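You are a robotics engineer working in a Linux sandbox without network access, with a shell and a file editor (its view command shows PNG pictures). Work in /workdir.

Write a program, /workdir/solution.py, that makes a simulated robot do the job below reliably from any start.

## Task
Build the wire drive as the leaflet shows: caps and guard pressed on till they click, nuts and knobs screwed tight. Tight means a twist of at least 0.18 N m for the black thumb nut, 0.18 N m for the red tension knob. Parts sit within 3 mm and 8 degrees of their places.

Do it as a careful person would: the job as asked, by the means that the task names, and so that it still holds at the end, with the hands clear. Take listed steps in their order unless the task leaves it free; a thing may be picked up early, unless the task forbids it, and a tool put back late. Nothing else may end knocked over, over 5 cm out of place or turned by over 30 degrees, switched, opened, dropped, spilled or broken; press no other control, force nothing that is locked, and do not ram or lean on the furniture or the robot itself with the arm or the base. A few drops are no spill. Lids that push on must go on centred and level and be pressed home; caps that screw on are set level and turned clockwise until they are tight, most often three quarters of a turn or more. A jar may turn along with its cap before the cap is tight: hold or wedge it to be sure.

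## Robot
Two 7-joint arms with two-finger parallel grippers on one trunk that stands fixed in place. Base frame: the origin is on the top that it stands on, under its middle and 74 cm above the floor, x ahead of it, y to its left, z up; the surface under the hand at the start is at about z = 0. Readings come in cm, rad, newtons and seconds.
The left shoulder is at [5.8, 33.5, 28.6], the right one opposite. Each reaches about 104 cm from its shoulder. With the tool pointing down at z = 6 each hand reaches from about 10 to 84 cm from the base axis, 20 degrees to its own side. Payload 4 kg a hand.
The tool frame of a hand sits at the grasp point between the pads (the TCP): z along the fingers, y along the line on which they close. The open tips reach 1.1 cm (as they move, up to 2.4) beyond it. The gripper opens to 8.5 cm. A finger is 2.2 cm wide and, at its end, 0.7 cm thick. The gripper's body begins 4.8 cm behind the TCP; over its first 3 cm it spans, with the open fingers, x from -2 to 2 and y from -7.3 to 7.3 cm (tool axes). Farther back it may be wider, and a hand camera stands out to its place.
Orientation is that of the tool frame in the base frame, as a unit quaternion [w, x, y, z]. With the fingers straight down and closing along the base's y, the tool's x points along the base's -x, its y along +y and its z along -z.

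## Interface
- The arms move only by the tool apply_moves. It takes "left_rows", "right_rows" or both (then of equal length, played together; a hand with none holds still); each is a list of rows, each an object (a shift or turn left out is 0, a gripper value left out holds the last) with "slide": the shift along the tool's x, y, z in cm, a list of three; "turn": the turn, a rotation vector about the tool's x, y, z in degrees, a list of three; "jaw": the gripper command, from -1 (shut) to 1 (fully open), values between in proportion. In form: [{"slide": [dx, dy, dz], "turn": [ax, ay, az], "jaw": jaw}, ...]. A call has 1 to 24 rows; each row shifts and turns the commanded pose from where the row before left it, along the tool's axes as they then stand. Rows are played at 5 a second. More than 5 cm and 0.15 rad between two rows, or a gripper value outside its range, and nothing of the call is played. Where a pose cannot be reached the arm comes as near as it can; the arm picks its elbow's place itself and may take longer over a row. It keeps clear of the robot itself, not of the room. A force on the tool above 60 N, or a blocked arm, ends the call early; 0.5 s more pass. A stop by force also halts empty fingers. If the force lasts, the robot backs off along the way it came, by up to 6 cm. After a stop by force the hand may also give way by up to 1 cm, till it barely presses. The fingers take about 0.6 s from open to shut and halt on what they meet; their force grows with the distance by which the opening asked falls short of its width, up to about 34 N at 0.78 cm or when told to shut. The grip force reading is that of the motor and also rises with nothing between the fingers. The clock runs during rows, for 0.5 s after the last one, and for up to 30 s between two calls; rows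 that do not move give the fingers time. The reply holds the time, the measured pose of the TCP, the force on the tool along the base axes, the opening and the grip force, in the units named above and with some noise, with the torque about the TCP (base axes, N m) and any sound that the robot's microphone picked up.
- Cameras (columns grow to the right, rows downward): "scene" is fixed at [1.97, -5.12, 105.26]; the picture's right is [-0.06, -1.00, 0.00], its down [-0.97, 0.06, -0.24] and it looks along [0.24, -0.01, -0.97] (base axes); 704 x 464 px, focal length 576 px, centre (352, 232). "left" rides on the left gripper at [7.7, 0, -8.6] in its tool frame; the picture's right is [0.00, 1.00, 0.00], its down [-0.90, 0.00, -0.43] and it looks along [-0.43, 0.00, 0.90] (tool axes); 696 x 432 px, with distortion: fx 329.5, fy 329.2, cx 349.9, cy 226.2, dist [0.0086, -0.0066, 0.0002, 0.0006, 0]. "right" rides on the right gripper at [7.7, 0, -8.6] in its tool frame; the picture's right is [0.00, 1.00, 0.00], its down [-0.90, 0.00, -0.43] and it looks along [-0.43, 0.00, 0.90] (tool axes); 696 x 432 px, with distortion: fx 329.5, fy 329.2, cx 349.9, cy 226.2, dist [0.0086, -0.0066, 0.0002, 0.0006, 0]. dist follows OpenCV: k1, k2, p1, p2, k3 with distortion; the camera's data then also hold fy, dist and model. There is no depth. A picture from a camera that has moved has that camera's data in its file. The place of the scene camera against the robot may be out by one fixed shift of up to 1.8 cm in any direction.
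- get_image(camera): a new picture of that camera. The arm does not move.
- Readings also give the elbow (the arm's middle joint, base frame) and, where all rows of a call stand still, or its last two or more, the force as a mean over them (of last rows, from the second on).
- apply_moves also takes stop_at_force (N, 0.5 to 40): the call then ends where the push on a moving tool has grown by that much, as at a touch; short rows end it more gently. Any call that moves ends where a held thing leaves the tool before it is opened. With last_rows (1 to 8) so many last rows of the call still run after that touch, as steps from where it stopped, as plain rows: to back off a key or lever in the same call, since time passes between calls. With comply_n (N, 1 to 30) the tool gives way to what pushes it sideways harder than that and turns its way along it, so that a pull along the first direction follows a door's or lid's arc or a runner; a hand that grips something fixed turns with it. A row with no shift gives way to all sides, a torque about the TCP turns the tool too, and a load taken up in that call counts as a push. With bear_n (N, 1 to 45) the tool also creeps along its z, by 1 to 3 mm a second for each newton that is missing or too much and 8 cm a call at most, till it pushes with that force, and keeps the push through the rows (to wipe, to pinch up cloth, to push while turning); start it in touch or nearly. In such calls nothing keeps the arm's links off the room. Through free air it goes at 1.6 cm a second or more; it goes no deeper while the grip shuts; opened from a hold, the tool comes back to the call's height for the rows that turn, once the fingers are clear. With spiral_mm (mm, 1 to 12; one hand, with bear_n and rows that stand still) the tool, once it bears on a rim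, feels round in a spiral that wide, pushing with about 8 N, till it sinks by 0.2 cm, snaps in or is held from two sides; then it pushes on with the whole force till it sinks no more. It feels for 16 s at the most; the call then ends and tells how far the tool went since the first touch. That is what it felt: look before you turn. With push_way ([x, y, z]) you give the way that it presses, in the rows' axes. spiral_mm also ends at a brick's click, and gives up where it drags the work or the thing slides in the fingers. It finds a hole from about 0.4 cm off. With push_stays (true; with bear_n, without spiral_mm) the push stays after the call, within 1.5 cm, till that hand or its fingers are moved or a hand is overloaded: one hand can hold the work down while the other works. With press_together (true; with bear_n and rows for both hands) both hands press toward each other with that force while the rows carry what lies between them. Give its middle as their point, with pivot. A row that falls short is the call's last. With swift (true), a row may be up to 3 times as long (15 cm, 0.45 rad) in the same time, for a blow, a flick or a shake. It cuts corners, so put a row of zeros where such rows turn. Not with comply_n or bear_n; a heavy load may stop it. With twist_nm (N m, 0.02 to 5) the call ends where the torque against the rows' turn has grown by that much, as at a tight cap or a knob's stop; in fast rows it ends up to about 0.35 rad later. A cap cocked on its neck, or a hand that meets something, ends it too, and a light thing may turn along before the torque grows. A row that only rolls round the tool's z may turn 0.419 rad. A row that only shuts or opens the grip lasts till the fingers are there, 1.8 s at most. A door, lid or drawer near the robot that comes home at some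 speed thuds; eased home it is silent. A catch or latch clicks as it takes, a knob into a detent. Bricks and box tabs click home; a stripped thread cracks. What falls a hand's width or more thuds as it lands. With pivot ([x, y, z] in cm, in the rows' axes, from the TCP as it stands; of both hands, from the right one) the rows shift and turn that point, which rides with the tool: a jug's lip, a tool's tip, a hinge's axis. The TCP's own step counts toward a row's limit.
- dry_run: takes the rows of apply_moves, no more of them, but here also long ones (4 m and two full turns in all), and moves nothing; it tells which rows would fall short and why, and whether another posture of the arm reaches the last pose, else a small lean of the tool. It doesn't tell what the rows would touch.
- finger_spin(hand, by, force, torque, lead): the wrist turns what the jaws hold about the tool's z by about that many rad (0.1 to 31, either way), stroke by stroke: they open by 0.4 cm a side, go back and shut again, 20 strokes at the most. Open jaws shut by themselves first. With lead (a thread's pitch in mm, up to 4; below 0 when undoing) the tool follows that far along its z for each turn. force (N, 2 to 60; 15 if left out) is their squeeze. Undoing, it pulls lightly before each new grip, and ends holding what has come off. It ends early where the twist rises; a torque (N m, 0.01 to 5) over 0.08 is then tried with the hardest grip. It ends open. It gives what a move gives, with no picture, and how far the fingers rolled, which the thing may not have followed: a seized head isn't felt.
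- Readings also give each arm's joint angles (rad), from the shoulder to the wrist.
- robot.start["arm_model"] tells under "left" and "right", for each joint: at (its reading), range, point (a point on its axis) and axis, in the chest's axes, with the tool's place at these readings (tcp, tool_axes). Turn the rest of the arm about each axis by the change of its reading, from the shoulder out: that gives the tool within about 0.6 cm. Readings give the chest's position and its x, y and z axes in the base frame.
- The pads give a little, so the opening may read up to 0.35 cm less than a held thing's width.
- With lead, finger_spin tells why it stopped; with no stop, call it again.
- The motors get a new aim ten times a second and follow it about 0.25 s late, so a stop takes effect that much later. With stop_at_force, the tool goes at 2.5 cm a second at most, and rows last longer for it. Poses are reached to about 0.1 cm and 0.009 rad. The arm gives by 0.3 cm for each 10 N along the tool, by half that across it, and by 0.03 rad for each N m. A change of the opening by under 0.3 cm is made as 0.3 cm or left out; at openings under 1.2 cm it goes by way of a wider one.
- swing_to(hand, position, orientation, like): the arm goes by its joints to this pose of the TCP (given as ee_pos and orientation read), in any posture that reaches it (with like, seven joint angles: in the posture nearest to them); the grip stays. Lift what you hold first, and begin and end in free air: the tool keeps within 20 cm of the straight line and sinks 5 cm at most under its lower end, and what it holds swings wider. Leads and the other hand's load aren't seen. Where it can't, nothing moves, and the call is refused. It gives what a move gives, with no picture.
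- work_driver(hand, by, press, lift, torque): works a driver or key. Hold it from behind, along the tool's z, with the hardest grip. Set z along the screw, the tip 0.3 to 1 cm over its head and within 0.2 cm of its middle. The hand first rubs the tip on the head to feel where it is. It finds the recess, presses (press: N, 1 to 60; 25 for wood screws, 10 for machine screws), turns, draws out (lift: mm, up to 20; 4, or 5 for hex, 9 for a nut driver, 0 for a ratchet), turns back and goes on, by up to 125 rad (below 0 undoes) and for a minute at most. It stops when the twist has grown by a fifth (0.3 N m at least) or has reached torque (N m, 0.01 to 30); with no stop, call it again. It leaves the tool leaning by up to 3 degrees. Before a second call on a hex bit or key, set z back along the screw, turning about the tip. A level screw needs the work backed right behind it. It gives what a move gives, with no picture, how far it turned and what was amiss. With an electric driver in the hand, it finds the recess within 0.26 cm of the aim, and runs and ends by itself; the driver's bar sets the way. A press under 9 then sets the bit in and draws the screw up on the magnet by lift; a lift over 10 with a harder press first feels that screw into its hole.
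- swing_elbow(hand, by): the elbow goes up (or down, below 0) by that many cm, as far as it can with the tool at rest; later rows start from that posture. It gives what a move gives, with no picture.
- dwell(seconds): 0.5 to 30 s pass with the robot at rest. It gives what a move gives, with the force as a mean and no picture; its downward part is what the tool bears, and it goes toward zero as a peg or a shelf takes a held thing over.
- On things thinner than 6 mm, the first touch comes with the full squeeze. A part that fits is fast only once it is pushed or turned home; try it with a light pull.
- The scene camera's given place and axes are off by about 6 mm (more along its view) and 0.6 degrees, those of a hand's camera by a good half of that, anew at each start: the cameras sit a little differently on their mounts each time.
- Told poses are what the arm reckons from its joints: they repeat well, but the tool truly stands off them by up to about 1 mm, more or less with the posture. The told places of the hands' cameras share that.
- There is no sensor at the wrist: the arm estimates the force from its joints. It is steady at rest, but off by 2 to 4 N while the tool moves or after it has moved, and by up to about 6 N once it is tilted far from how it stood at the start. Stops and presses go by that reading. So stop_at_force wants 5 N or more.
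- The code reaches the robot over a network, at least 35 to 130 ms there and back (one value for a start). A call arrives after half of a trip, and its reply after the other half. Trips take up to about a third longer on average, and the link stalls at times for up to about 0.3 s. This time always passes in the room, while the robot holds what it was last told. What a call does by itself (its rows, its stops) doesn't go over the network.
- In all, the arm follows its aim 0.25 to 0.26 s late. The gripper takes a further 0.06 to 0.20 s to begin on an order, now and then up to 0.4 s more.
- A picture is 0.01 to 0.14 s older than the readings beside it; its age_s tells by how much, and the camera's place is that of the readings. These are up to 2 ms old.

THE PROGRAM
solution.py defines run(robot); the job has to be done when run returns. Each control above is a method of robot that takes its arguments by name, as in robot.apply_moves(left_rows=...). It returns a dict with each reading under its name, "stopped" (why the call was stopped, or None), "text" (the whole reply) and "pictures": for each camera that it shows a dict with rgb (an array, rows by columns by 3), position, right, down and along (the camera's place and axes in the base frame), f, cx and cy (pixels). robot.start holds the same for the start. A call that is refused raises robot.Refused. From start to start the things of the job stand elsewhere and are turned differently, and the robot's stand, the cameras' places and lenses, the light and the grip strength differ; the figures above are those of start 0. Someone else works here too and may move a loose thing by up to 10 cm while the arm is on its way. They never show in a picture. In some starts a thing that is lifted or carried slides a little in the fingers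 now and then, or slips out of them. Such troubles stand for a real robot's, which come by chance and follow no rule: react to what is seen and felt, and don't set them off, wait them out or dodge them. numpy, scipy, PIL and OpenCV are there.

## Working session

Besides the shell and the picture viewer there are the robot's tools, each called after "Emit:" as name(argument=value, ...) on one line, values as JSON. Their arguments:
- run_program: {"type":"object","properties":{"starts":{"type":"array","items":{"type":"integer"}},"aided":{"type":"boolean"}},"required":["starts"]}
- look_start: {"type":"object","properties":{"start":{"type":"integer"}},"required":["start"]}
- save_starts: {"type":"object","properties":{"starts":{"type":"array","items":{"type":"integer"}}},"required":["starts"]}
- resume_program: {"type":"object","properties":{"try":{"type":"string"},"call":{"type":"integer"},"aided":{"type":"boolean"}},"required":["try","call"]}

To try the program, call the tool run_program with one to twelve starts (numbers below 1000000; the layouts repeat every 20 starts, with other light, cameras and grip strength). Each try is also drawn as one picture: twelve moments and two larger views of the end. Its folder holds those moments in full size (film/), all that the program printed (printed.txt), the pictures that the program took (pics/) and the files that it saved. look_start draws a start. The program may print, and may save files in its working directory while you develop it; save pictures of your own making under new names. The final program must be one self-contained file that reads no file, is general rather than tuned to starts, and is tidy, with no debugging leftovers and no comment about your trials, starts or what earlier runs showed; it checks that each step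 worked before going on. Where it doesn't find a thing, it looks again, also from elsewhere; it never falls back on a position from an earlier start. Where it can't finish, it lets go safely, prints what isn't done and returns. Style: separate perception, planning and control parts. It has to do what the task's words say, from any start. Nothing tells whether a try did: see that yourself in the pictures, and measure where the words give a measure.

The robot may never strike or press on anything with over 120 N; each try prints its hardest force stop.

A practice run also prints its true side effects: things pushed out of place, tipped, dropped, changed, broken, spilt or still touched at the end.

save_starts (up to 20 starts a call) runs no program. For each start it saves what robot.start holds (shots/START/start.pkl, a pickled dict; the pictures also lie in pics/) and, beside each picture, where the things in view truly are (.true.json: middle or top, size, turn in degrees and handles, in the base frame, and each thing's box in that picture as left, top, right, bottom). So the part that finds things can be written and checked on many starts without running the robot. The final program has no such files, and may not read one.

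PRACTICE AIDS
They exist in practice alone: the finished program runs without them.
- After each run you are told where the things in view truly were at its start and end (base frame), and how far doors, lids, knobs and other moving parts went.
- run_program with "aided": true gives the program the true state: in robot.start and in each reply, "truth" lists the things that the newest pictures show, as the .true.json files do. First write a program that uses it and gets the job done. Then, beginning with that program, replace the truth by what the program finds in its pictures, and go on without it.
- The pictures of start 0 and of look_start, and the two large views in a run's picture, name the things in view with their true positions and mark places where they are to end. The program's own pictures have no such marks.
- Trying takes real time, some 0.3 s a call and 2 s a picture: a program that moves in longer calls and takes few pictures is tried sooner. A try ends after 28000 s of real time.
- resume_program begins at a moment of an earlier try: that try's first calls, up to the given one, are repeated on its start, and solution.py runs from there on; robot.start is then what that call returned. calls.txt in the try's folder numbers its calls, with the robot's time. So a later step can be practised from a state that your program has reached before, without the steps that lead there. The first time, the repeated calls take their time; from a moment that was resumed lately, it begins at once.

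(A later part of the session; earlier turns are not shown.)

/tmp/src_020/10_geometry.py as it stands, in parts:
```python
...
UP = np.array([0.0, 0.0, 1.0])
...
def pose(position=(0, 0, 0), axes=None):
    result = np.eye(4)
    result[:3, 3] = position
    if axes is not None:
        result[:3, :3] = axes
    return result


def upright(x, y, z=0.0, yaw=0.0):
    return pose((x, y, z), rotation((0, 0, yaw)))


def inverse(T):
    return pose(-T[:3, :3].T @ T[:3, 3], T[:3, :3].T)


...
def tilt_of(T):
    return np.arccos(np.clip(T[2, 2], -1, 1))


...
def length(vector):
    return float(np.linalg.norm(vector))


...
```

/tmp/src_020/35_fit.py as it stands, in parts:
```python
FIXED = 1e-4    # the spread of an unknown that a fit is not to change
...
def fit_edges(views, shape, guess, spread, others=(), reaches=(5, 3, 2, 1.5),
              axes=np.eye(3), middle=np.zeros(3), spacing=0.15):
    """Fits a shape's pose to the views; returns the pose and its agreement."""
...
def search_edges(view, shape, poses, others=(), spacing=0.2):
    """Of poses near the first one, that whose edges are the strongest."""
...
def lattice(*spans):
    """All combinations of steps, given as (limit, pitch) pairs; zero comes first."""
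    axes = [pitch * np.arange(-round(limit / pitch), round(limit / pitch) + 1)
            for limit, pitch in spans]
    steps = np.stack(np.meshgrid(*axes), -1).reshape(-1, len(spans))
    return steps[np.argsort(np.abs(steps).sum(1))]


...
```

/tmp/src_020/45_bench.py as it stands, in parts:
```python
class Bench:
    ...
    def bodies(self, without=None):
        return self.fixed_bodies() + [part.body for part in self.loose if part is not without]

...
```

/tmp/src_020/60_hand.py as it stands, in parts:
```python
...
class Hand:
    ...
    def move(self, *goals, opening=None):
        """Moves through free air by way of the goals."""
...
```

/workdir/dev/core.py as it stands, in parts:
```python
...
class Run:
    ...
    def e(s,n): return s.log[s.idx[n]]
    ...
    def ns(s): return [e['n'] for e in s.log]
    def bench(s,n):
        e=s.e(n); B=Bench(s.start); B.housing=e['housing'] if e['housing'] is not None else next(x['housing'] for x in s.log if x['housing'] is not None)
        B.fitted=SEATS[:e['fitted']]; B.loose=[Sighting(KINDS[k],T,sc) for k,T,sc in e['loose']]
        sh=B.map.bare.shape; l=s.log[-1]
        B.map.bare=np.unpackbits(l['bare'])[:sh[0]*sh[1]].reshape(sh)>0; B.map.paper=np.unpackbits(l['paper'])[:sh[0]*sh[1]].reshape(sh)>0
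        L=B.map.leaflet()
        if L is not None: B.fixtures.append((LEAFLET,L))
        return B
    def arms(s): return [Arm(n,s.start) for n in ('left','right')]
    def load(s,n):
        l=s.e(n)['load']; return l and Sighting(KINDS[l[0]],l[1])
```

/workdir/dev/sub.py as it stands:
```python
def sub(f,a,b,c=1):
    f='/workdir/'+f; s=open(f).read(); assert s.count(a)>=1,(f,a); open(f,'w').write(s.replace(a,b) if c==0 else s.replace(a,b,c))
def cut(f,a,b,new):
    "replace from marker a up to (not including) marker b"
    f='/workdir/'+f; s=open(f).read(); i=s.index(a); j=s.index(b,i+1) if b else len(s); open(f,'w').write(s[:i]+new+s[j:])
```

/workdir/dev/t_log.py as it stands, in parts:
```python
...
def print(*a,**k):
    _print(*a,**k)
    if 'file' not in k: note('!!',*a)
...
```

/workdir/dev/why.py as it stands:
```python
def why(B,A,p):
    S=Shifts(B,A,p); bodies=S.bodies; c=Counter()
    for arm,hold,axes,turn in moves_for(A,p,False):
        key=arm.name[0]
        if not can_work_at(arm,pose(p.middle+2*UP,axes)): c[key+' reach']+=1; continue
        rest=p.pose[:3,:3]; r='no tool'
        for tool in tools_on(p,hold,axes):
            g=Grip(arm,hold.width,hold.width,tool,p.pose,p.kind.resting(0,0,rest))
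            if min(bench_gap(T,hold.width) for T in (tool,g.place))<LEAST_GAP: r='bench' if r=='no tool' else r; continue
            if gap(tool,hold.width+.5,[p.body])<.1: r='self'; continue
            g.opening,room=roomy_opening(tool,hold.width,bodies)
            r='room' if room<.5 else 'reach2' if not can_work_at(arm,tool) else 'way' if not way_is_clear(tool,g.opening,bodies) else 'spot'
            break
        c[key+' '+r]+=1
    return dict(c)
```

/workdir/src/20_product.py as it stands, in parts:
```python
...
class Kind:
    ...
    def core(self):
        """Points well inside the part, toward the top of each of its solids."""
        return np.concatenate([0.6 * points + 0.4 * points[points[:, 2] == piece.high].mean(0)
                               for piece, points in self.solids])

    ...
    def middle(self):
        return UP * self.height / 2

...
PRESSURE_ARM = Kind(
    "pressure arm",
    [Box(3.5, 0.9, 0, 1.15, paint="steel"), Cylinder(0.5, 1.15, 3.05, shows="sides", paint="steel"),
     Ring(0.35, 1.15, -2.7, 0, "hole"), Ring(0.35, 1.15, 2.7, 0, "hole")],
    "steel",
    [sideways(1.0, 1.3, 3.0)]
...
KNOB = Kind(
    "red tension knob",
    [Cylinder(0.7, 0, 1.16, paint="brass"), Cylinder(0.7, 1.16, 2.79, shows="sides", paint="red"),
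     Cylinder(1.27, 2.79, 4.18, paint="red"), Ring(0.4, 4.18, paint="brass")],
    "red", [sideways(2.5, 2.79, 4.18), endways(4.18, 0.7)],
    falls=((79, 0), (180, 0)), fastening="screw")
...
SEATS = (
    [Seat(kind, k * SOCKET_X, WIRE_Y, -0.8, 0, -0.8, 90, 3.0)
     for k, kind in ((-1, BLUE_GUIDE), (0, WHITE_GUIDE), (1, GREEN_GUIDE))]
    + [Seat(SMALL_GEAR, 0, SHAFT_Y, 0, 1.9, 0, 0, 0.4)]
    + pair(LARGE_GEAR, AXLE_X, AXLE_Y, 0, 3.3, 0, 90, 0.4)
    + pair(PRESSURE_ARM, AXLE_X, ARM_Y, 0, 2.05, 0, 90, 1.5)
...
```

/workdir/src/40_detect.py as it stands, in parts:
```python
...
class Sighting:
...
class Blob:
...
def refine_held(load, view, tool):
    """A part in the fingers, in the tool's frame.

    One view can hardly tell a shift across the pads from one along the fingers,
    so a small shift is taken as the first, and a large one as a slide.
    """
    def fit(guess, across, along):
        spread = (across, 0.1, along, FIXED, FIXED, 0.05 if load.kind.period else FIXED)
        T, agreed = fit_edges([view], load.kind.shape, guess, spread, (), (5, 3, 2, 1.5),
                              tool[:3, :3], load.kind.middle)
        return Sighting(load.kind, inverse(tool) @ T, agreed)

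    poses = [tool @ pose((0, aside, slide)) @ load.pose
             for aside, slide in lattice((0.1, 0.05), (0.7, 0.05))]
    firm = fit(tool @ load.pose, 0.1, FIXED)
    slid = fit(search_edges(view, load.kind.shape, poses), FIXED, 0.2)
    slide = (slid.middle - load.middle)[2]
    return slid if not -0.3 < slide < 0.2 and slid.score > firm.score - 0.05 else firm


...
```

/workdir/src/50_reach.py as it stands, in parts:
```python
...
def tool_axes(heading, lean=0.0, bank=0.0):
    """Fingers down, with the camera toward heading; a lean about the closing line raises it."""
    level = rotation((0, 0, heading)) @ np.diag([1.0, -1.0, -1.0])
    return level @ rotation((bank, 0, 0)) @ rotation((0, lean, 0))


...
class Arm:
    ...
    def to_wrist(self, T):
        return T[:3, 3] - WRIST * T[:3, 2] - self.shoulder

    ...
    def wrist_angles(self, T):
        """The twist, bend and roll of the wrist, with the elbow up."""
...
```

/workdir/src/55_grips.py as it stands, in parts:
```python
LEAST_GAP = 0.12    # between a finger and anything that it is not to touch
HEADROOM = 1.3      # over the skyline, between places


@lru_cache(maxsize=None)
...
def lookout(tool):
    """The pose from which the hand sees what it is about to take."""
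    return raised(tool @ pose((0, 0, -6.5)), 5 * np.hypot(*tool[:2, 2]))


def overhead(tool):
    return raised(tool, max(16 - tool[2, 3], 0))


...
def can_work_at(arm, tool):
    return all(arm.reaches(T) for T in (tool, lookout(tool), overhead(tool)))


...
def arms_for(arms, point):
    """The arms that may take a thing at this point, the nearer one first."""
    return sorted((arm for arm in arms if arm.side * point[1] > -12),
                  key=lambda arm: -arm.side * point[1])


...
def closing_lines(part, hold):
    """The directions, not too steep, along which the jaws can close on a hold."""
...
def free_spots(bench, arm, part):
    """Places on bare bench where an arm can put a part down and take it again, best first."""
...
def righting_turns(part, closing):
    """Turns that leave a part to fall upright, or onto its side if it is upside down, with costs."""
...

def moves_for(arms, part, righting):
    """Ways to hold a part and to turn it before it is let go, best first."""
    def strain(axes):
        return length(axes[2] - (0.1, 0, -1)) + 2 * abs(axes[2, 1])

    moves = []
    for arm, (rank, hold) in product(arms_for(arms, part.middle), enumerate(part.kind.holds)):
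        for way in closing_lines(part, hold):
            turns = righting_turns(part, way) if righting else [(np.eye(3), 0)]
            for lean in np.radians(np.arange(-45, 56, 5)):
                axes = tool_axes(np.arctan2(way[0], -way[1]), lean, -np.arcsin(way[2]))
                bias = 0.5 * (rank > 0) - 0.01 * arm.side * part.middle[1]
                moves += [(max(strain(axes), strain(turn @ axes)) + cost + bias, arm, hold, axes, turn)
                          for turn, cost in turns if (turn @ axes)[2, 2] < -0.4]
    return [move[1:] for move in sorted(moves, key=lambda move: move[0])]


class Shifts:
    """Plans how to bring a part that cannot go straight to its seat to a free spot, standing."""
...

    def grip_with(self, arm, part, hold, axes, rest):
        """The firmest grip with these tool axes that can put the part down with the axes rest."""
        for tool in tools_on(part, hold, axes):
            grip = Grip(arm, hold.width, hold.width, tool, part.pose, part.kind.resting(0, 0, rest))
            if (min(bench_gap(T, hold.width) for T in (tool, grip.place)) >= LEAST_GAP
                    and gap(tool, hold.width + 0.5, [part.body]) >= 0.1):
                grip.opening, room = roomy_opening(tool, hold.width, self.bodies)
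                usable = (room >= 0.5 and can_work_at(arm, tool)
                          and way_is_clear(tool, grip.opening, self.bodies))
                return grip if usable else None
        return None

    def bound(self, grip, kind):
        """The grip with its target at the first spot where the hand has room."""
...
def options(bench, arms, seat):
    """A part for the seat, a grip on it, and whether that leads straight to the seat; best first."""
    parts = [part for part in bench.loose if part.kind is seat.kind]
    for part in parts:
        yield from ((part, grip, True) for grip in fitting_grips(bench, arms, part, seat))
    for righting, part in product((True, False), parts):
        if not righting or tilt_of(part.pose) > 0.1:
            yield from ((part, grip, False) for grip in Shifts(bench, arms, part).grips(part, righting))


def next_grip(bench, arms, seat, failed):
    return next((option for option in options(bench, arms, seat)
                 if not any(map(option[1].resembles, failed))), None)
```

```bash
cd /workdir; cat dev/core.py dev/t_log.py dev/mk.sh dev/f.sh dev/tr.sh; ls dev runs | head -150
```

```text
import glob,pickle,json,sys,os
def _load(g):
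    for f in sorted(glob.glob('/workdir/src/*.py')): exec(compile(open(f).read(),f,'exec'),g)
_load(globals()); KINDS=list(dict.fromkeys(seat.kind for seat in SEATS))
np.set_printoptions(precision=3,suppress=True,linewidth=170)
def loadpic(f):
    p=json.load(open(f[:-4]+'.json')); p['rgb']=cv2.imread(f)[:,:,::-1]; return p
def overlay(view,items,centre=None,r=60,size=400,others=()):
    "items: (shape,T)"
    c=view.project(items[0][1][:3,3]+[0,0,.8]) if centre is None else view.project(centre)
    k=size/(2*r); M=np.array([[k,0,size/2-k*c[0]],[0,k,size/2-k*c[1]]])
    im=cv2.warpAffine(np.clip(view.image,0,255).astype(np.uint8)[:,:,::-1].copy(),M,(size,size),flags=cv2.INTER_CUBIC)
    for sh,T in items:
        e=Edges(view,sh,T,others)
        for p in e.place(T)[0] if len(e) else []:
            q=(p-c)*k+size/2; cv2.circle(im,(int(q[0]*8),int(q[1]*8)),8,(255,0,255),-1,cv2.LINE_AA,3)
    return im
def sheet(ims,n,f='/workdir/view/a.png'):
    ims=list(ims)
    while len(ims)%n: ims.append(ims[0]*0)
    cv2.imwrite(f,np.vstack([np.hstack(ims[i:i+n]) for i in range(0,len(ims),n)]))
def fit_params(views,make,x0,reaches=(5,3,2,1.5),sig=None,others=()):
    "make(x)->(shape,T); fits free shape parameters by moving the edge samples numerically"
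    x=np.array(x0,float)+np.random.default_rng(0).uniform(.001,.004,len(x0)); sig=np.ones(len(x)) if sig is None else np.array(sig,float)
    def raw(v,x,ref):
        sh,T=make(x); eye=carry(inverse(T),v.eye); out=[]
        for piece,rp in zip(sh,ref):
            for (p,w),(q,_) in zip(piece.edges(eye,.15),rp.edges(eye,.15)):
                if len(p)!=len(q): return None
                out.append(p)
        return carry(T,np.concatenate(out))
    for reach in reaches:
        sh,T=make(x); J=[];r=[];W=[]
        for v in views:
            e=Edges(v,sh,T,others)
            if not len(e): continue
            e.measure(T,reach); allp=raw(v,x,sh); P=carry(T,e.points)
            idx=np.linalg.norm(allp[None]-P[:,None],axis=2).argmin(1); j=[]
            for k in range(len(x)):
                for h in (1e-4,-1e-4):
                    y=x.copy(); y[k]+=h; q=raw(v,y,sh)
                    if q is not None and len(q)==len(allp): break
                j.append(((v.project(q[idx])-v.project(allp[idx]))*e.normals).sum(1)/h)
            J.append(np.array(j).T); r.append(e.misfit(T)); W.append(e.weights)
        J=np.vstack(J); r=np.concatenate(r); W=np.concatenate(W); d=np.zeros(len(x))
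        for _ in range(10):
            w=W/(1+((r+J@d)/(.25*reach))**2)
            d=-np.linalg.solve(J.T@(J*w[:,None])+np.diag(1/sig**2),J.T@(w*r)+(x-x0)/sig**2)
        x=x+d
    return x,np.median(abs(r+J@d)[W>0])
import types
class Run:
    "a logged run: views with their bench state"
    def __init__(s,d):
        s.d=d=sorted(glob.glob('/workdir/runs/'+d+'*'))[0]; s.log=pickle.load(open(d+'/pics.pkl','rb')); s.start=pickle.load(open(d+'/start.pkl','rb'))
        s.files=[f for f in sorted(glob.glob(d+'/pics/*.png'),key=lambda f:int(os.path.basename(f).split('_')[0])) if not os.path.basename(f).startswith('000')]
        s.idx={e['n']:i for i,e in enumerate(s.log)}; s.mounts={e['hand']:e['mount'] for e in s.log}
    def e(s,n): return s.log[s.idx[n]]
    def view(s,n):
        e=s.e(n); return View(loadpic(s.files[s.idx[n]]),s.mounts[e['hand']],[(gripper_shape(e['opening']),e['pose'])])
    def ns(s): return [e['n'] for e in s.log]
    def bench(s,n):
        e=s.e(n); B=Bench(s.start); B.housing=e['housing'] if e['housing'] is not None else next(x['housing'] for x in s.log if x['housing'] is not None)
        B.fitted=SEATS[:e['fitted']]; B.loose=[Sighting(KINDS[k],T,sc) for k,T,sc in e['loose']]
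        sh=B.map.bare.shape; l=s.log[-1]
        B.map.bare=np.unpackbits(l['bare'])[:sh[0]*sh[1]].reshape(sh)>0; B.map.paper=np.unpackbits(l['paper'])[:sh[0]*sh[1]].reshape(sh)>0
        L=B.map.leaflet()
        if L is not None: B.fixtures.append((LEAFLET,L))
        return B
    def arms(s): return [Arm(n,s.start) for n in ('left','right')]
    def load(s,n):
        l=s.e(n)['load']; return l and Sighting(KINDS[l[0]],l[1])

# ---- dev trace
import pickle,time,os
KINDS=list(dict.fromkeys(seat.kind for seat in SEATS))
np.set_printoptions(precision=2,suppress=True,linewidth=200)
_T=open('trace.txt','w'); _N=[0]; _B=[None]; _PICS=[]; _t0=time.process_time()
def note(*a): print(*a,file=_T,flush=True)
_print=print
def print(*a,**k):
    _print(*a,**k)
    if 'file' not in k: note('!!',*a)
_call=Link.call
def _logged(self,name,**k):
    _N[0]+=1; b=_B[0]
    r=_call(self,name,**k)
    h=next((h for h in b.hands if h.name==(k.get('hand') or k.get('camera')) or h.name+'_rows' in k),b.hand)
    t=r['text']; extra=' '.join(l for l in t.split('\n') if l.startswith(('heard','stopped','fingers rolled')))
    extra=extra.replace('the force on the tool changed by as much as was asked','FORCE').split('; the commanded pose')[0][:200]
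    opts={a:v for a,v in k.items() if not a.endswith('rows') and a not in('hand','camera')}
    note(' #%d %.0fs %s %s'%(_N[0],r['clock'],name[:5],h.name[0]),len(k.get(h.name+'_rows',[])) or '',opts or '',h.pose[:3,3],'h%.0f w%.2f'%(np.degrees(heading_of(h.pose)),h.opening),'F',h.reading('contact_force'),extra)
    return r
Link.call=_logged
_TR=[None]
def _pic(self,camera):
    _N[0]+=1; b=_B[0]; B=b.bench; h=next(h for h in b.hands if h.name==camera)
    r=self.robot.get_image(camera=camera); _TR[0]=r.get('truth'); note(' #%d picture'%_N[0],camera)
    _PICS.append(dict(n=_N[0],hand=h.name,pose=h.pose,opening=h.opening,mount=h.mount,housing=B.housing,fitted=len(B.fitted),load=h.load and (KINDS.index(h.load.kind),h.load.pose),
        loose=[(KINDS.index(p.kind),p.pose,p.score) for p in B.loose],truth=r.get('truth'),bare=np.packbits(B.map.bare),paper=np.packbits(B.map.paper)))
    pickle.dump(_PICS,open('pics.pkl','wb'))
    return r['pictures'][camera]
Link.picture=_pic
_init=Builder.__init__
def _i(self,robot): _B[0]=self; _init(self,robot); pickle.dump({k:v for k,v in robot.start.items() if k!='pictures'},open('start.pkl','wb'))
Builder.__init__=_i
def _wrap(owner,name,after=None,before=None):
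    f=owner[name] if isinstance(owner,dict) else getattr(owner,name)
    def g(*a,**k):
        s=before and before(*a,**k)
        r=f(*a,**k)
        if after: after(r,s,*a,**k)
        return r
    owner.__setitem__(name,g) if isinstance(owner,dict) else setattr(owner,name,g)
def _truth(kind,point):
    tr=_TR[0] or []
    tr=tr.get('things',[]) if isinstance(tr,dict) else tr
    c=[t for t in tr if t['name']==kind.name and 'centre' in t]
    if not c: return ''
    t=min(c,key=lambda t:length(np.array(t['centre'])-point)); return 'TRUE-d %s tilt %s'%(np.array(t['centre'])-point,t.get('tilt'))
def _d(p): return '%s%s %s %.2f'%(p.kind.name,'*%.0f'%np.degrees(tilt_of(p.pose)) if tilt_of(p.pose)>.1 else '',p.middle,p.score)
G=globals()
_build=Builder.build
def _bld(self):
    try: _build(self)
    except Exception as e:
        if not isinstance(e,Trouble):
            import traceback; note(traceback.format_exc())
        raise
Builder.build=_bld
_wrap(Builder,'install',before=lambda s,seat:note('== %d %s cpu %.0f'%(SEATS.index(seat),seat.kind.name,time.process_time()-_t0)))
for _n in ('recover','shift','press','screw','insert'): _wrap(Builder,_n,before=(lambda n:lambda *a:note('-',n))(_n))
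_wrap(G,'examine',lambda r,s,p,*a:note('  seen',_d(r),r.middle-p.middle,_truth(r.kind,r.middle)))
_wrap(G,'refine_held',lambda r,s,l,v,tool:note('  held',r.middle-l.middle,np.degrees(rotation_vector(r.pose[:3,:3]@l.pose[:3,:3].T)),'%.2f'%r.score,_truth(r.kind,carry(tool,r.middle))))
_wrap(Builder,'sight_housing',lambda r,s,b,*a:note('  housing',(b.bench.housing-s)[:3,3],'%.2f'%np.degrees(wrapped(yaw_of(b.bench.housing)-yaw_of(s)))),lambda b,*a:b.bench.housing)
_wrap(G,'find_on_seat',lambda r,s,seat,v,H,o:note('  onseat',(inverse(seat.pose_on(H))@r.pose)[:3,3],'tilt %.1f'%np.degrees(tilt_of(r.pose)),'%.2f'%r.score,_truth(r.kind,r.middle)))
_wrap(G,'next_grip',lambda r,s,*a:note('  grip',r and (_d(r[0]),r[1].arm.name,'direct' if r[2] else 'shift','open %.1f'%r[1].opening,'lean %.0f'%np.degrees(np.arctan2(r[1].tool[2,0],-r[1].tool[2,2])))))
def _rev(r,s,B,*a):
    gone=[p for p in s if p not in B.loose]; new=[p for p in B.loose if p not in s]
    if gone or new: note('  revise gone:',[_d(p) for p in gone],'new:',[_d(p) for p in new],'missing',[k.name for k in B.missing(*a[1:])])
_wrap(Bench,'revise',_rev,lambda B,*a:list(B.loose))
def _cr(r,s,h,*a,**k):
    b=_B[0]
    if h.load and b.bench.housing is not None: note('    part at',carry(inverse(b.bench.housing)@h.pose,h.load.pose[:3,3]))
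_wrap(Hand,'creep',_cr); _wrap(Hand,'feel_for_hole',_cr)
#!/bin/bash
# usage: mk.sh [extra dev files...]
cd /workdir; cat src/*.py "$@" > solution.py; python3 -c "import ast;ast.parse(open('solution.py').read())"
f () 
{ 
    sed -n "/^== $2 /,/^== $(($2+1)) /p" runs/$1/trace.txt | sed "s/{'stop_at_force': \([0-9]*\)}/s\1/; s/stopped in row/row/; s/ (\(left\|right\) hand)//; s/apply //; s/{'by.*1.0}//; s/{'bear_n.*3}/SPIRAL/; s/TRUE-d/T/" | cut -c1-140 | head -$3
}
#!/bin/bash
# tr.sh run [before] [after] [max]: context round troubles
grep -m${4:-3} -B${2:-9} -A${3:-6} '^!! [a-z]' runs/$1/trace.txt | grep -v " picture " | sed "s/{'stop_at_force': \([0-9]*\)}/s\1/; s/stopped in row/row/; s/ (\(left\|right\) hand)//; s/apply //; s/{'by.*1.0}//; s/{'bear_n.*3}/SPIRAL/; s/TRUE-d/T/" | cut -c1-${W:-170}
dev:
ba.pkl
ba.py
ba2.pkl
ba2.py
cal0.pkl
core.py
f.sh
fails.pkl
fails1.pkl
fails2.pkl
geo.py
lib0.py
lint.py
mk.sh
p1.py
parts.py
parts2.py
pins.py
seats.py
stress.sh
sub.py
t_a.py
t_b.py
t_c.py
t_d.py
t_log.py
t_reach.py
t_state.py
t_survey.py
tr.sh
v1.py
v10.py
v11.py
v12.py
v2.py
v3.py
v4.py
v5.py
v6.py
v7.py
v8.py
v9.py
w1.py
w2.py
w3.py
w4.py
why.py
x1.py
x10.py
x11.py
x12.py
x13.py
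x14.py
x15.py
x16.py
x2.py
x3.py
x4.py
x5.py
x6.py
x7.py
x8.py
x9.py
y1.py
y2.py
y3.py
y4.py
y5.py
y6.py
y7.py
y8.py
y9.py

runs:
002_start0
003_start0
004_start0
005_start0
006_start0
006_start1
006_start2
006_start3
007_start0
008_start0
009_start0
010_start0
011_start0
012_start0
013_start0
014_start0
015_start0
016_start0
017_start1
017_start2
018_start1
019_start0
019_start10
019_start2
019_start3
019_start4
019_start5
019_start6
019_start7
019_start8
019_start9
020_start11
020_start12
020_start13
020_start14
020_start15
020_start16
020_start17
020_start18
020_start19
020_start25
020_start26
020_start28
021_start0
022_start0
023_start0
```

```bash
cd /workdir; cat dev/y9.py dev/y2.py dev/y1.py dev/stress.sh
```

```text
# plan all logged layouts
exec(open('/workdir/dev/core.py').read())
for r in sorted(glob.glob('runs/018*')+glob.glob('runs/019*')+glob.glob('runs/020*')):
    R=Run(r[5:]); A=R.arms(); n=next(n for n in R.ns() if R.e(n)['loose'])
    try: B=R.bench(n)
    except Exception as e: print(r,e); continue
    out=[]
    for seat in SEATS:
        for k in range(4):
            o=next_grip(B,A,seat,[])
            if not o: out.append('NONE '+seat.kind.name+str([(np.round(p.middle[:2]),round(np.degrees(tilt_of(p.pose)))) for p in B.loose if p.kind is seat.kind])); break
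            B.loose.remove(o[0])
            if o[2]: break
            g=o[1]; out.append('%s%d>%d%s'%(seat.kind.name.split()[-1][:2],np.degrees(np.arcsin(g.tool[2,0])),np.degrees(np.arcsin(g.place[2,0])),'b%d'%np.degrees(np.arcsin(g.tool[2,1])) if abs(g.tool[2,1])>.05 else '')+('w%.1f'%g.width if g.width!=seat.kind.holds[0].width else ''))
            B.loose.append(Sighting(seat.kind,seat.kind.settled(g.target)))
        B.fitted=B.fitted+[seat]
    print(r[14:],' '.join(out))
exec(open('/workdir/dev/core.py').read())
np.set_printoptions(precision=2,suppress=True)
for r in sorted(glob.glob('runs/019*')+glob.glob('runs/020*')):
    R=Run(r[5:]); last=None
    for n in R.ns():
        e=R.e(n); l=R.load(n); first=l and not last; last=l
        if not first or not l.kind.period: continue
        T=e['pose']@l.pose
        if tilt_of(T)>.1: continue
        tr=e['truth']; tr=tr.get('things',[]) if isinstance(tr,dict) else tr
        c=[t for t in tr if t['name']==l.kind.name and 'centre' in t]
        if not c: continue
        m=carry(T,l.kind.middle); t=min(c,key=lambda t:length(np.array(t['centre'])-m))
        s=refine_held(l,R.view(n),e['pose']); T2=e['pose']@s.pose
        d=np.degrees(wrapped(np.radians(t['yaw'])-yaw_of(T),np.pi)); d2=np.degrees(wrapped(np.radians(t['yaw'])-yaw_of(T2),np.pi))
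        if abs(d)>1.2 or abs(d2)>1.2 or s.score<.8: print(r[5:],n,l.kind.name,'true turn %.1f left %.1f'%(d,d2),'tilt',t['tilt'],np.array(t['centre'])-m,'%.2f'%s.score)
exec(open('dev/core.py').read())
R=Run(sys.argv[1]); n=int(sys.argv[2]); e=R.e(n); B=R.bench(n); v=R.view(n); L=R.load(n)
tr=e['truth']; tr=tr.get('things',[]) if isinstance(tr,dict) else tr
for t in tr:
    if 'centre' in t and length(np.array(t['centre'])[:2]-B.housing[:2,3])<14: print({k:t[k] for k in t if k not in('box','handles')})
print('housing',B.housing[:3,3],np.degrees(yaw_of(B.housing)))
T=e['pose']@L.pose; print('held before',carry(T,L.kind.middle),np.degrees(yaw_of(T)))
s=refine_held(L,v,e['pose']); T2=e['pose']@s.pose; print('after',carry(T2,L.kind.middle),np.degrees(yaw_of(T2)),s.score)
sheet([overlay(v,[],centre=T[:3,3],r=130,size=600),overlay(v,[(L.kind.shape,T2)],centre=T[:3,3],r=130,size=600)],2)
export OMP_NUM_THREADS=1 OPENBLAS_NUM_THREADS=1
(timeout 560 python3 -u dev/y5.py ${1:-250} 1 $2 > /tmp/o1 &  timeout 560 python3 -u dev/y5.py ${1:-250} 2 $2 > /tmp/o2; wait); cat /tmp/o1 /tmp/o2 | sed "s/col.leaf.hous.part//; s/'//g" | cut -c1-150
```

```bash
cd /workdir; export OMP_NUM_THREADS=1 OPENBLAS_NUM_THREADS=1; time python3 dev/y9.py
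```

```text
1 gu-29>60 gu-39>49 gu-14>-14 gu5>5 ge-20>-20 ar-20>-19 ro4>4 kn-13>62b29 kn-14>63b14
0 gu14>14 gu14>14 ro5>5 ro-25>-25 gu-14>-14 kn-14>63b14 kn45>-33
10 gu4>4 ge5>5 ar5>4 ro-10>-9 ca-14>-14 nu-20>-19 kn-4>62b29 kn-14>63b14
2 ge-10>-10 ar5>4 ro-14>-14 nu-25>-25 kn45>-33 kn-14>63b-14
3 gu-29>-29 gu-10>-10 ro5>5 ro-35>-34 gu-20>-20 kn-35>43 kn-35>43
4 ge10>10 ge-10>-10 ar5>5 ar-25>-25 ro5>5 ca5>5 kn-14>63b14 kn45>-33
5 ge-19>-19 NONE pressure arm[(array([ 55., -33.]), 115)] gu-14>-14 ca-35>-35 ca9>9 kn-35>43 kn24>-53b14
6 ge-29>-29 ar13>15b24w1.1 ar-14>66b14 ro-20>-20 gu-29>-29 ca-29>-29 nu-14>-14 kn21>-52b-29 kn-14>63b-14
7 gu-19>-19 ge10>10 ro-10>-10 gu-25>-25 kn-39>38 kn-14>63b14
8 gu14>14 ro-14>-14 ro5>5 ro-25>-25 gu-10>-10 nu10>10 kn45>-33 kn-13>62b29
9 gu-39>49 gu50>-39 ge9>9 ar-24>-24 gu-20>-20 ca-14>-14 kn-14>63b-14 kn-35>43
11 gu-35>-35 ro10>10 ro5>5 gu9>9 ca5>5 kn24>-53b14 kn-35>43
12 gu10>9 ge-29>-29 ge10>10 ge-29>-29 ro5>5 ca-10>-9 kn-35>43 kn-14>63b-14
13 ro5>5 ca-10>-9 kn-14>63b14 kn24>-53b14
14 gu-44>-44 ge9>9 ar-14>-14 ro-14>-14 nu-10>-9 kn-13>62b-29 kn45>-33
15 ge5>5 ge-25>-25 gu-14>-14 ca5>5 kn24>-53b14 kn21>-52b29
16 gu5>5 gu-14>-14 ge-24>-24 ar-14>-14 ar9>9 ro5>5 nu5>4 kn25>-53 kn-35>43
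17 gu-14>-14 ge-14>-14 ar-25>-24 ro-14>-14 ca5>4 kn-35>43 kn-35>43
18 ge5>5 ro-14>-14 ro-35>-35 ca-20>-20 nu10>10 kn-13>62b-29 kn-25>-24 kn45>-33
19 gu9>9 ge5>5 ro-14>-14 gu-10>-9 ca-10>-10 kn-20>58 kn-35>43
25 ge-19>-19 ar9>9 gu-14>-14 ca-35>-35 ca9>9 kn-35>43 kn24>-53b14
26 ge-29>-29 ar13>14b24w1.1 ar-14>66b14 ro-20>-19 gu-29>-29 ca-29>-29 nu-14>-14 kn-14>63b-14 kn21>-52b-29
28 gu14>14 ro-14>-14 ro5>5 NONE pressure roll[] gu-10>-10 nu10>10 kn-13>62b29 kn45>-33
real	0m24.434s
user	0m24.366s
sys	0m0.052s
```

```bash
cd /workdir; export OMP_NUM_THREADS=1 OPENBLAS_NUM_THREADS=1; cat > dev/z1.py <<'E'
exec(open('/workdir/dev/core.py').read())
R=Run(sys.argv[1]); A=R.arms(); n=next(n for n in R.ns() if R.e(n)['loose']); B=R.bench(n)
B.loose=[p for p in B.loose if p.kind is KNOB]; B.fitted=SEATS[:17]
for p in B.loose:
    print('part',p.middle,'axis',p.pose[:3,2]); S=Shifts(B,A,p); c=0
    for arm,hold,axes,turn in moves_for(A,p,True):
        if abs(axes[2,1])>.05 or hold is not KNOB.holds[0]: continue
        c+=1
        if c>16: break
        T=pose(p.middle+2*UP,axes); ok=can_work_at(arm,T)
        g=ok and S.grip_with(arm,p,hold,axes,turn@p.pose[:3,:3]); b=g and S.bound(g,KNOB)
        print(arm.name,'lean %d>%d'%(np.degrees(np.arcsin(axes[2,0])),np.degrees(np.arcsin((turn@axes)[2,0]))),ok,bool(g),bool(b),[ (round(length(arm.to_wrist(X))),)+tuple(np.degrees(arm.wrist_angles(X)).round().astype(int).tolist()) for X in (T,lookout(T),overhead(T))])
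E
python3 dev/z1.py 019_start0; grep -h "grip (.*knob" runs/019_start0/trace.txt runs/019_start10/trace.txt runs/020_start15/trace.txt runs/020_start13/trace.txt
```

```text
part [ 45.149 -19.281   1.096] axis [0.904 0.382 0.191]
right lean 45>-33 False False False [(63, -2, 96, -178), (68, -2, 113, -178), (64, -2, 109, -178)]
right lean -35>43 True False False [(59, -1, 82, 2), (63, -1, 97, 2), (61, -1, 96, 2)]
right lean -29>48 True False False [(57, -1, 75, 2), (61, -1, 89, 2), (59, -1, 90, 2)]
right lean 50>-28 False False False [(65, -2, 103, -178), (70, -2, 122, -178), (66, -2, 115, -178)]
right lean 39>-38 False False False [(61, -2, 89, -178), (66, -2, 105, -178), (62, -2, 103, -178)]
right lean -39>38 True False False [(61, -2, 89, 2), (66, -2, 105, 2), (62, -2, 103, 2)]
right lean -25>53 True False False [(55, -1, 68, 2), (58, -1, 81, 2), (57, -1, 84, 2)]
right lean 55>-23 False False False [(67, -2, 111, -178), (72, -2, 132, -177), (67, -2, 121, -178)]
right lean 35>-43 False False False [(59, -1, 82, -178), (63, -1, 97, -178), (61, -1, 96, -178)]
right lean -45>33 False False False [(63, -2, 96, 2), (68, -2, 113, 2), (64, -2, 109, 2)]
right lean -20>58 True False False [(52, -1, 60, 2), (55, -1, 73, 2), (55, -1, 77, 2)]
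right lean 29>-48 False False False [(57, -1, 75, -178), (61, -1, 89, -178), (59, -1, 90, -178)]
right lean -14>63 True True True [(50, -1, 53, 2), (53, -1, 65, 2), (52, -1, 71, 3)]
right lean 25>-53 False False False [(55, -1, 68, -178), (58, -1, 81, -178), (57, -1, 84, -178)]
right lean 20>-58 False False False [(52, -1, 60, -178), (55, -1, 73, -178), (55, -1, 77, -178)]
right lean 14>-63 False False False [(50, -1, 53, -178), (53, -1, 65, -178), (52, -1, 71, -177)]
part [ 43.552 -31.983   1.096] axis [-0.107  0.976  0.191]
right lean 45>-33 True True True [(42, -51, 54, -161), (44, -41, 66, -151), (43, -43, 67, -146)]
right lean -35>43 True True True [(40, -49, 45, 25), (42, -38, 57, 36), (42, -38, 60, 43)]
right lean -29>48 True True True [(39, -47, 41, 30), (42, -35, 53, 41), (42, -34, 57, 49)]
right lean 50>-28 True True True [(43, -52, 59, -164), (45, -42, 70, -154), (43, -45, 71, -149)]
right lean 39>-38 True True True [(41, -50, 50, -158), (43, -40, 61, -148), (43, -41, 64, -141)]
right lean -39>38 True True True [(41, -50, 50, 22), (43, -40, 61, 32), (43, -41, 64, 39)]
right lean -25>53 True True True [(39, -44, 36, 36), (41, -32, 49, 47), (42, -30, 54, 55)]
right lean 55>-23 True True True [(44, -52, 63, -166), (47, -43, 74, -157), (44, -47, 74, -152)]
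right lean 35>-43 True True True [(40, -49, 45, -155), (42, -38, 57, -144), (42, -38, 60, -137)]
right lean -45>33 True True True [(42, -51, 54, 19), (44, -41, 66, 29), (43, -43, 67, 34)]
right lean -20>58 True True True [(38, -39, 32, 43), (40, -28, 45, 54), (42, -25, 52, 62)]
right lean 29>-48 True True True [(39, -47, 41, -150), (42, -35, 53, -139), (42, -34, 57, -131)]
right lean -14>63 True True True [(38, -32, 29, 53), (40, -23, 41, 62), (42, -20, 49, 69)]
right lean 25>-53 True True True [(39, -44, 36, -144), (41, -32, 49, -133), (42, -30, 54, -125)]
right lean 20>-58 True False False [(38, -39, 32, -137), (40, -28, 45, -126), (42, -25, 52, -118)]
right lean 14>-63 True False False [(38, -32, 29, -127), (40, -23, 41, -118), (42, -20, 49, -111)]
  grip ('red tension knob*79 [ 45.15 -19.28   1.1 ] 0.67', 'right', 'shift', 'open 4.1', 'lean 5')
  grip ('red tension knob*79 [ 43.55 -31.98   1.1 ] 0.61', 'right', 'shift', 'open 4.1', 'lean 45')
  grip ('red tension knob [ 48.   -36.03   2.09] 1.00', 'right', 'direct', 'open 4.1', 'lean 0')
  grip ('red tension knob*79 [ 38.97 -24.06   1.1 ] 1.00', 'right', 'shift', 'open 4.1', 'lean 35')
  grip ('red tension knob [ 38.98 -24.     2.09] 1.00', 'right', 'direct', 'open 4.1', 'lean 0')
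  grip ('red tension knob*79 [ 13.44 -18.08   1.1 ] 0.61', 'right', 'shift', 'open 4.1', 'lean -25')
  grip ('red tension knob*79 [ 38.56 -38.65   1.1 ] 0.61', 'right', 'shift', 'open 4.1', 'lean 5')
  grip ('red tension knob*79 [ 39.01 -27.     1.1 ] 1.00', 'right', 'shift', 'open 4.1', 'lean 40')
  grip ('red tension knob [ 39.07 -26.94   2.09] 1.00', 'right', 'direct', 'open 4.1', 'lean 0')
  grip ('red tension knob [ 39.27 -26.91   2.09] 1.00', 'right', 'direct', 'open 4.1', 'lean 0')
  grip ('red tension knob*79 [ 39.05 -45.02   1.1 ] 1.00', 'right', 'shift', 'open 4.1', 'lean 45')
  grip ('red tension knob [ 38.95 -45.05   2.09] 1.00', 'right', 'direct', 'open 4.1', 'lean 0')
  grip ('red tension knob*79 [ 34.47 -58.87   1.1 ] 0.74', 'right', 'shift', 'open 4.1', 'lean 45')
  grip ('red tension knob [ 36.04 -51.02   2.09] 1.00', 'right', 'direct', 'open 4.1', 'lean 0')
  grip ('red tension knob*79 [ 30.17 -37.81   1.1 ] 0.65', 'right', 'shift', 'open 4.1', 'lean 35')
  grip ('red tension knob [ 39.05 -35.98   2.09] 1.00', 'right', 'direct', 'open 4.1', 'lean 0')
```

```bash
cd /workdir; export OMP_NUM_THREADS=1 OPENBLAS_NUM_THREADS=1; cat dev/sub.py; python3 - <<'E'
exec(open('/workdir/dev/sub.py').read())
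f='src/55_grips.py'
cut(f,'def moves_for(','    def grip_with(','''def moves_for(arms, part, righting, limit):
    """Ways to hold a part and to turn it before it is let go, up to a limit of strain; best first."""
    def strain(axes):
        return length(axes[2] - (0.1, 0, -1)) + 4 * abs(axes[2, 1])

    moves = []
    for arm, (rank, hold) in product(arms_for(arms, part.middle), enumerate(part.kind.holds)):
        bias = 0.5 * (rank > 0) - 0.01 * arm.side * part.middle[1]
        for way in closing_lines(part, hold):
            turns = righting_turns(part, way) if righting else [(np.eye(3), 0)]
            for lean, (turn, cost) in product(np.radians(np.arange(-45, 56, 5)), turns):
                axes = tool_axes(np.arctan2(way[0], -way[1]), lean, -np.arcsin(way[2]))
                cost += max(strain(axes), strain(turn @ axes))
                if cost < limit and (turn @ axes)[2, 2] < -0.4:
                    moves.append((cost + bias, arm, hold, axes, turn))
    return [move[1:] for move in sorted(moves, key=lambda move: move[0])]


class Shifts:
    """Plans how to bring a part that cannot go straight to its seat to a free spot, standing."""

    def __init__(self, bench, arms, part, limit):
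        self.arms, self.limit = arms, limit
        self.bodies = bench.bodies(without=part)
        self.spots = {arm: free_spots(bench, arm, part) for arm in arms}
        self.verdicts = {}

    def grips(self, part, righting, most=None):
        for arm, hold, axes, turn in moves_for(self.arms, part, righting, self.limit)[:most]:
            if can_work_at(arm, pose(part.middle + 2 * UP, axes)):
                grip = self.grip_with(arm, part, hold, axes, turn @ part.pose[:3, :3])
                if grip and (grip := self.bound(grip, part.kind)):
                    yield grip

''')
cut(f,'    for righting, part in product((True, False), parts):','def next_grip','''    for limit, righting, part in product((GENTLE, np.inf), (True, False), parts):
        if not righting or tilt_of(part.pose) > 0.1:
            shifts = Shifts(bench, arms, part, limit)
            yield from ((part, grip, False) for grip in shifts.grips(part, righting))


''')
sub(f,'HEADROOM = 1.3      # over the skyline, between places\n','HEADROOM = 1.3      # over the skyline, between places\nGENTLE = 0.85       # the strain of a move in which the hand leans by some 50 degrees\n')
E
time python3 dev/y9.py; grep -n "Shifts\|moves_for" dev/*.py
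```

```text
def sub(f,a,b,c=1):
    f='/workdir/'+f; s=open(f).read(); assert s.count(a)>=1,(f,a); open(f,'w').write(s.replace(a,b) if c==0 else s.replace(a,b,c))
def cut(f,a,b,new):
    "replace from marker a up to (not including) marker b"
    f='/workdir/'+f; s=open(f).read(); i=s.index(a); j=s.index(b,i+1) if b else len(s); open(f,'w').write(s[:i]+new+s[j:])
1 gu5>5 gu-39>50 gu-39>49 gu-14>-14 gu5>5 ge-20>-20 ar-20>-19 ro4>4 kn5>4 kn45>-33 kn5>4 kn44>-33
0 gu14>14 gu14>14 ro5>5 ro-25>-25 gu-14>-14 kn45>-33 kn5>5 kn45>-33
10 gu4>4 ge5>5 ar5>4 ro-10>-9 ca-14>-14 nu-20>-19 kn-20>-20 kn45>-33 kn4>4 kn-34>43
2 ge-10>-10 ar5>4 ro-14>-14 nu-25>-25 kn45>-33 kn14>14 kn-35>43
3 gu-29>-29 gu-10>-10 ro5>5 ro-35>-34 gu-20>-20 kn-35>43 kn-35>43
4 ge10>10 ge-10>-10 ar5>5 ar-25>-25 ro5>5 ca5>5 kn45>-33 kn5>4 kn45>-33
5 ge-19>-19 NONE pressure arm[(array([ 55., -33.]), 115)] gu-14>-14 ca-35>-35 ca9>9 kn-35>43 kn5>5 kn35>-43
6 ge-29>-29 ar13>15b24w1.1 ar5>4 ar50>-39 ro-20>-20 gu-29>-29 ca-29>-29 nu-14>-14 kn5>4 kn45>-33 kn0>0 kn-35>43
7 gu-19>-19 ge10>10 ro-10>-10 gu-25>-25 kn-39>38 kn5>4 kn35>-43
8 gu14>14 ro-14>-14 ro5>5 ro-25>-25 gu-10>-10 nu10>10 kn45>-33 kn5>5 kn45>-33
9 gu-39>49 gu50>-39 ge9>9 ar-24>-24 gu-20>-20 ca-14>-14 kn-35>43 kn4>4 kn35>-43
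11 gu-35>-35 ro10>10 ro5>5 gu9>9 ca5>5 kn-35>43 kn5>4 kn-24>53
12 gu10>9 ge-29>-29 ge10>10 ge-29>-29 ro5>5 ca-10>-9 kn-35>43 kn5>4 kn-35>43
13 ro5>5 ca-10>-9 kn5>4 kn44>-33 kn5>4 kn44>-33
14 gu-29>-29 ge9>9 ar-14>-14 ro-14>-14 nu-10>-9 kn45>-33 kn5>4 kn45>-33
15 ge5>5 ge-25>-25 gu-14>-14 ca5>5 kn4>4 kn35>-43 kn24>-53b14
16 gu5>5 gu-14>-14 ge-24>-24 ar-14>-14 ar9>9 ro5>5 nu5>4 kn-35>43 kn5>5 kn39>-38
17 gu-14>-14 ge-14>-14 ar-25>-24 ro-14>-14 ca5>4 kn-35>43 kn-35>43
18 ge5>5 ro-14>-14 ro-35>-35 ca-20>-20 nu10>10 kn-25>-24 kn45>-33 kn-14>-14 kn45>-33
19 gu9>9 ge5>5 ro-14>-14 gu-10>-9 ca-10>-10 kn-35>43 kn5>5 kn45>-33
25 ge-19>-19 ar9>9 gu-14>-14 ca-35>-35 ca9>9 kn-35>43 kn5>5 kn34>-43
26 ge-29>-29 ar13>14b24w1.1 ar5>4 ar50>-39 ro-20>-19 gu-29>-29 ca-29>-29 nu-14>-14 kn0>0 kn-35>43 kn10>9 kn45>-33
28 gu14>14 ro-14>-14 ro5>5 NONE pressure roll[] gu-10>-10 nu10>10 kn45>-33 kn5>5 kn45>-33
dev/why.py:2:    S=Shifts(B,A,p); bodies=S.bodies; c=Counter()
dev/why.py:3:    for arm,hold,axes,turn in moves_for(A,p,False):
dev/z1.py:5:    print('part',p.middle,'axis',p.pose[:3,2]); S=Shifts(B,A,p); c=0
dev/z1.py:6:    for arm,hold,axes,turn in moves_for(A,p,True):
real	0m28.238s
user	0m28.189s
sys	0m0.032s
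```

```bash
cd /workdir; export OMP_NUM_THREADS=1 OPENBLAS_NUM_THREADS=1; sed -i 's/Shifts(B,A,p)/Shifts(B,A,p,np.inf)/; s/moves_for(A,p,\(True\|False\))/moves_for(A,p,\1,np.inf)/' dev/why.py dev/z1.py; python3 dev/y2.py > /tmp/y2_before; python3 - <<'E'
exec(open('/workdir/dev/sub.py').read())
f='src/40_detect.py'
cut(f,'    def fit(guess, across, along):','    slide = (slid.middle','''    def fit(shifts, spread):
        poses = [tool @ pose(step[:3]) @ load.pose @ upright(0, 0, 0, step[3])
                 for step in lattice(*[(limit, 0.05) for limit in shifts], (play, 0.025))]
        T, agreed = fit_edges([view], kind.shape, search_edges(view, kind.shape, poses),
                              (*spread, FIXED, FIXED, 0.05 if play else FIXED), (), (5, 3, 2, 1.5),
                              tool[:3, :3], kind.middle)
        return Sighting(kind, inverse(tool) @ T, agreed)

    kind = load.kind
    play = 0.3 if kind is PRESSURE_ARM else 0
    firm = fit((0, 0, 0), (0.1, 0.1, FIXED))
    slid = fit((0, 0.1, 0.7), (FIXED, 0.1, 0.2))
''')
sub(f,"0.05 if play else FIXED","0.05 if kind.period else FIXED")
E
python3 dev/y2.py > /tmp/y2_after; cat /tmp/y2_before; echo; cat /tmp/y2_after
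```

```text
019_start0 41 white wire guide true turn 0.2 left 1.3 tilt 0 [0.01 0.11 0.03] 0.98
019_start0 122 pressure arm true turn 4.0 left -0.2 tilt 0 [-0.02  0.06  0.07] 0.96
019_start10 133 pressure arm true turn 4.3 left 0.7 tilt 0 [0.06 0.04 0.04] 0.92
019_start2 53 green wire guide true turn -0.1 left 0.5 tilt 1 [-0.06  0.06 -0.02] 0.80
019_start3 30 blue wire guide true turn 0.6 left 1.9 tilt 1 [0.05 0.1  0.03] 0.97
019_start4 53 green wire guide true turn 0.7 left -1.3 tilt 0 [-0.07  0.04 -0.04] 0.86
019_start7 41 white wire guide true turn -0.3 left 1.3 tilt 1 [ 0.04 -0.01 -0.  ] 0.84
019_start8 65 green wire guide true turn 1.1 left 1.7 tilt 1 [-0.06  0.04  0.06] 0.81
020_start11 124 pressure arm true turn 2.0 left -0.4 tilt 0 [-0.03 -0.05  0.05] 0.92
020_start15 121 pressure arm true turn -4.8 left -2.7 tilt 0 [ 0.01 -0.    0.02] 0.56
020_start15 150 pressure arm true turn -6.1 left -6.6 tilt 0 [ 0.03 -0.03  0.06] 0.53
020_start19 42 white wire guide true turn 1.0 left 2.6 tilt 1 [ 0.09 -0.05  0.01] 0.87
020_start19 132 pressure arm true turn -4.0 left -2.0 tilt 0 [ 0.04 -0.09  0.  ] 0.54
020_start26 52 green wire guide true turn 0.1 left -0.1 tilt 1 [ 0.11 -0.03  0.05] 0.79
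020_start28 30 blue wire guide true turn 0.1 left 1.3 tilt 1 [-0.03  0.12 -0.04] 0.80

019_start0 41 white wire guide true turn 0.2 left 1.3 tilt 0 [0.01 0.11 0.03] 0.98
019_start0 122 pressure arm true turn 4.0 left -0.3 tilt 0 [-0.02  0.06  0.07] 0.98
019_start10 133 pressure arm true turn 4.3 left 0.5 tilt 0 [0.06 0.04 0.04] 0.92
019_start2 53 green wire guide true turn -0.1 left 0.5 tilt 1 [-0.06  0.06 -0.02] 0.80
019_start3 30 blue wire guide true turn 0.6 left 1.9 tilt 1 [0.05 0.1  0.03] 0.97
019_start4 53 green wire guide true turn 0.7 left -1.3 tilt 0 [-0.07  0.04 -0.04] 0.86
019_start7 41 white wire guide true turn -0.3 left 1.3 tilt 1 [ 0.04 -0.01 -0.  ] 0.84
019_start8 65 green wire guide true turn 1.1 left 1.7 tilt 1 [-0.06  0.04  0.06] 0.81
020_start11 124 pressure arm true turn 2.0 left -0.5 tilt 0 [-0.03 -0.05  0.05] 0.93
020_start15 121 pressure arm true turn -4.8 left 0.3 tilt 0 [ 0.01 -0.    0.02] 0.94
020_start15 150 pressure arm true turn -6.1 left 0.4 tilt 0 [ 0.03 -0.03  0.06] 0.80
020_start19 42 white wire guide true turn 1.0 left 2.6 tilt 1 [ 0.09 -0.05  0.01] 0.87
020_start19 132 pressure arm true turn -4.0 left -0.1 tilt 0 [ 0.04 -0.09  0.  ] 0.89
020_start26 52 green wire guide true turn 0.1 left -0.1 tilt 1 [ 0.11 -0.03  0.05] 0.79
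020_start28 30 blue wire guide true turn 0.1 left 1.3 tilt 1 [-0.03  0.12 -0.04] 0.80
```

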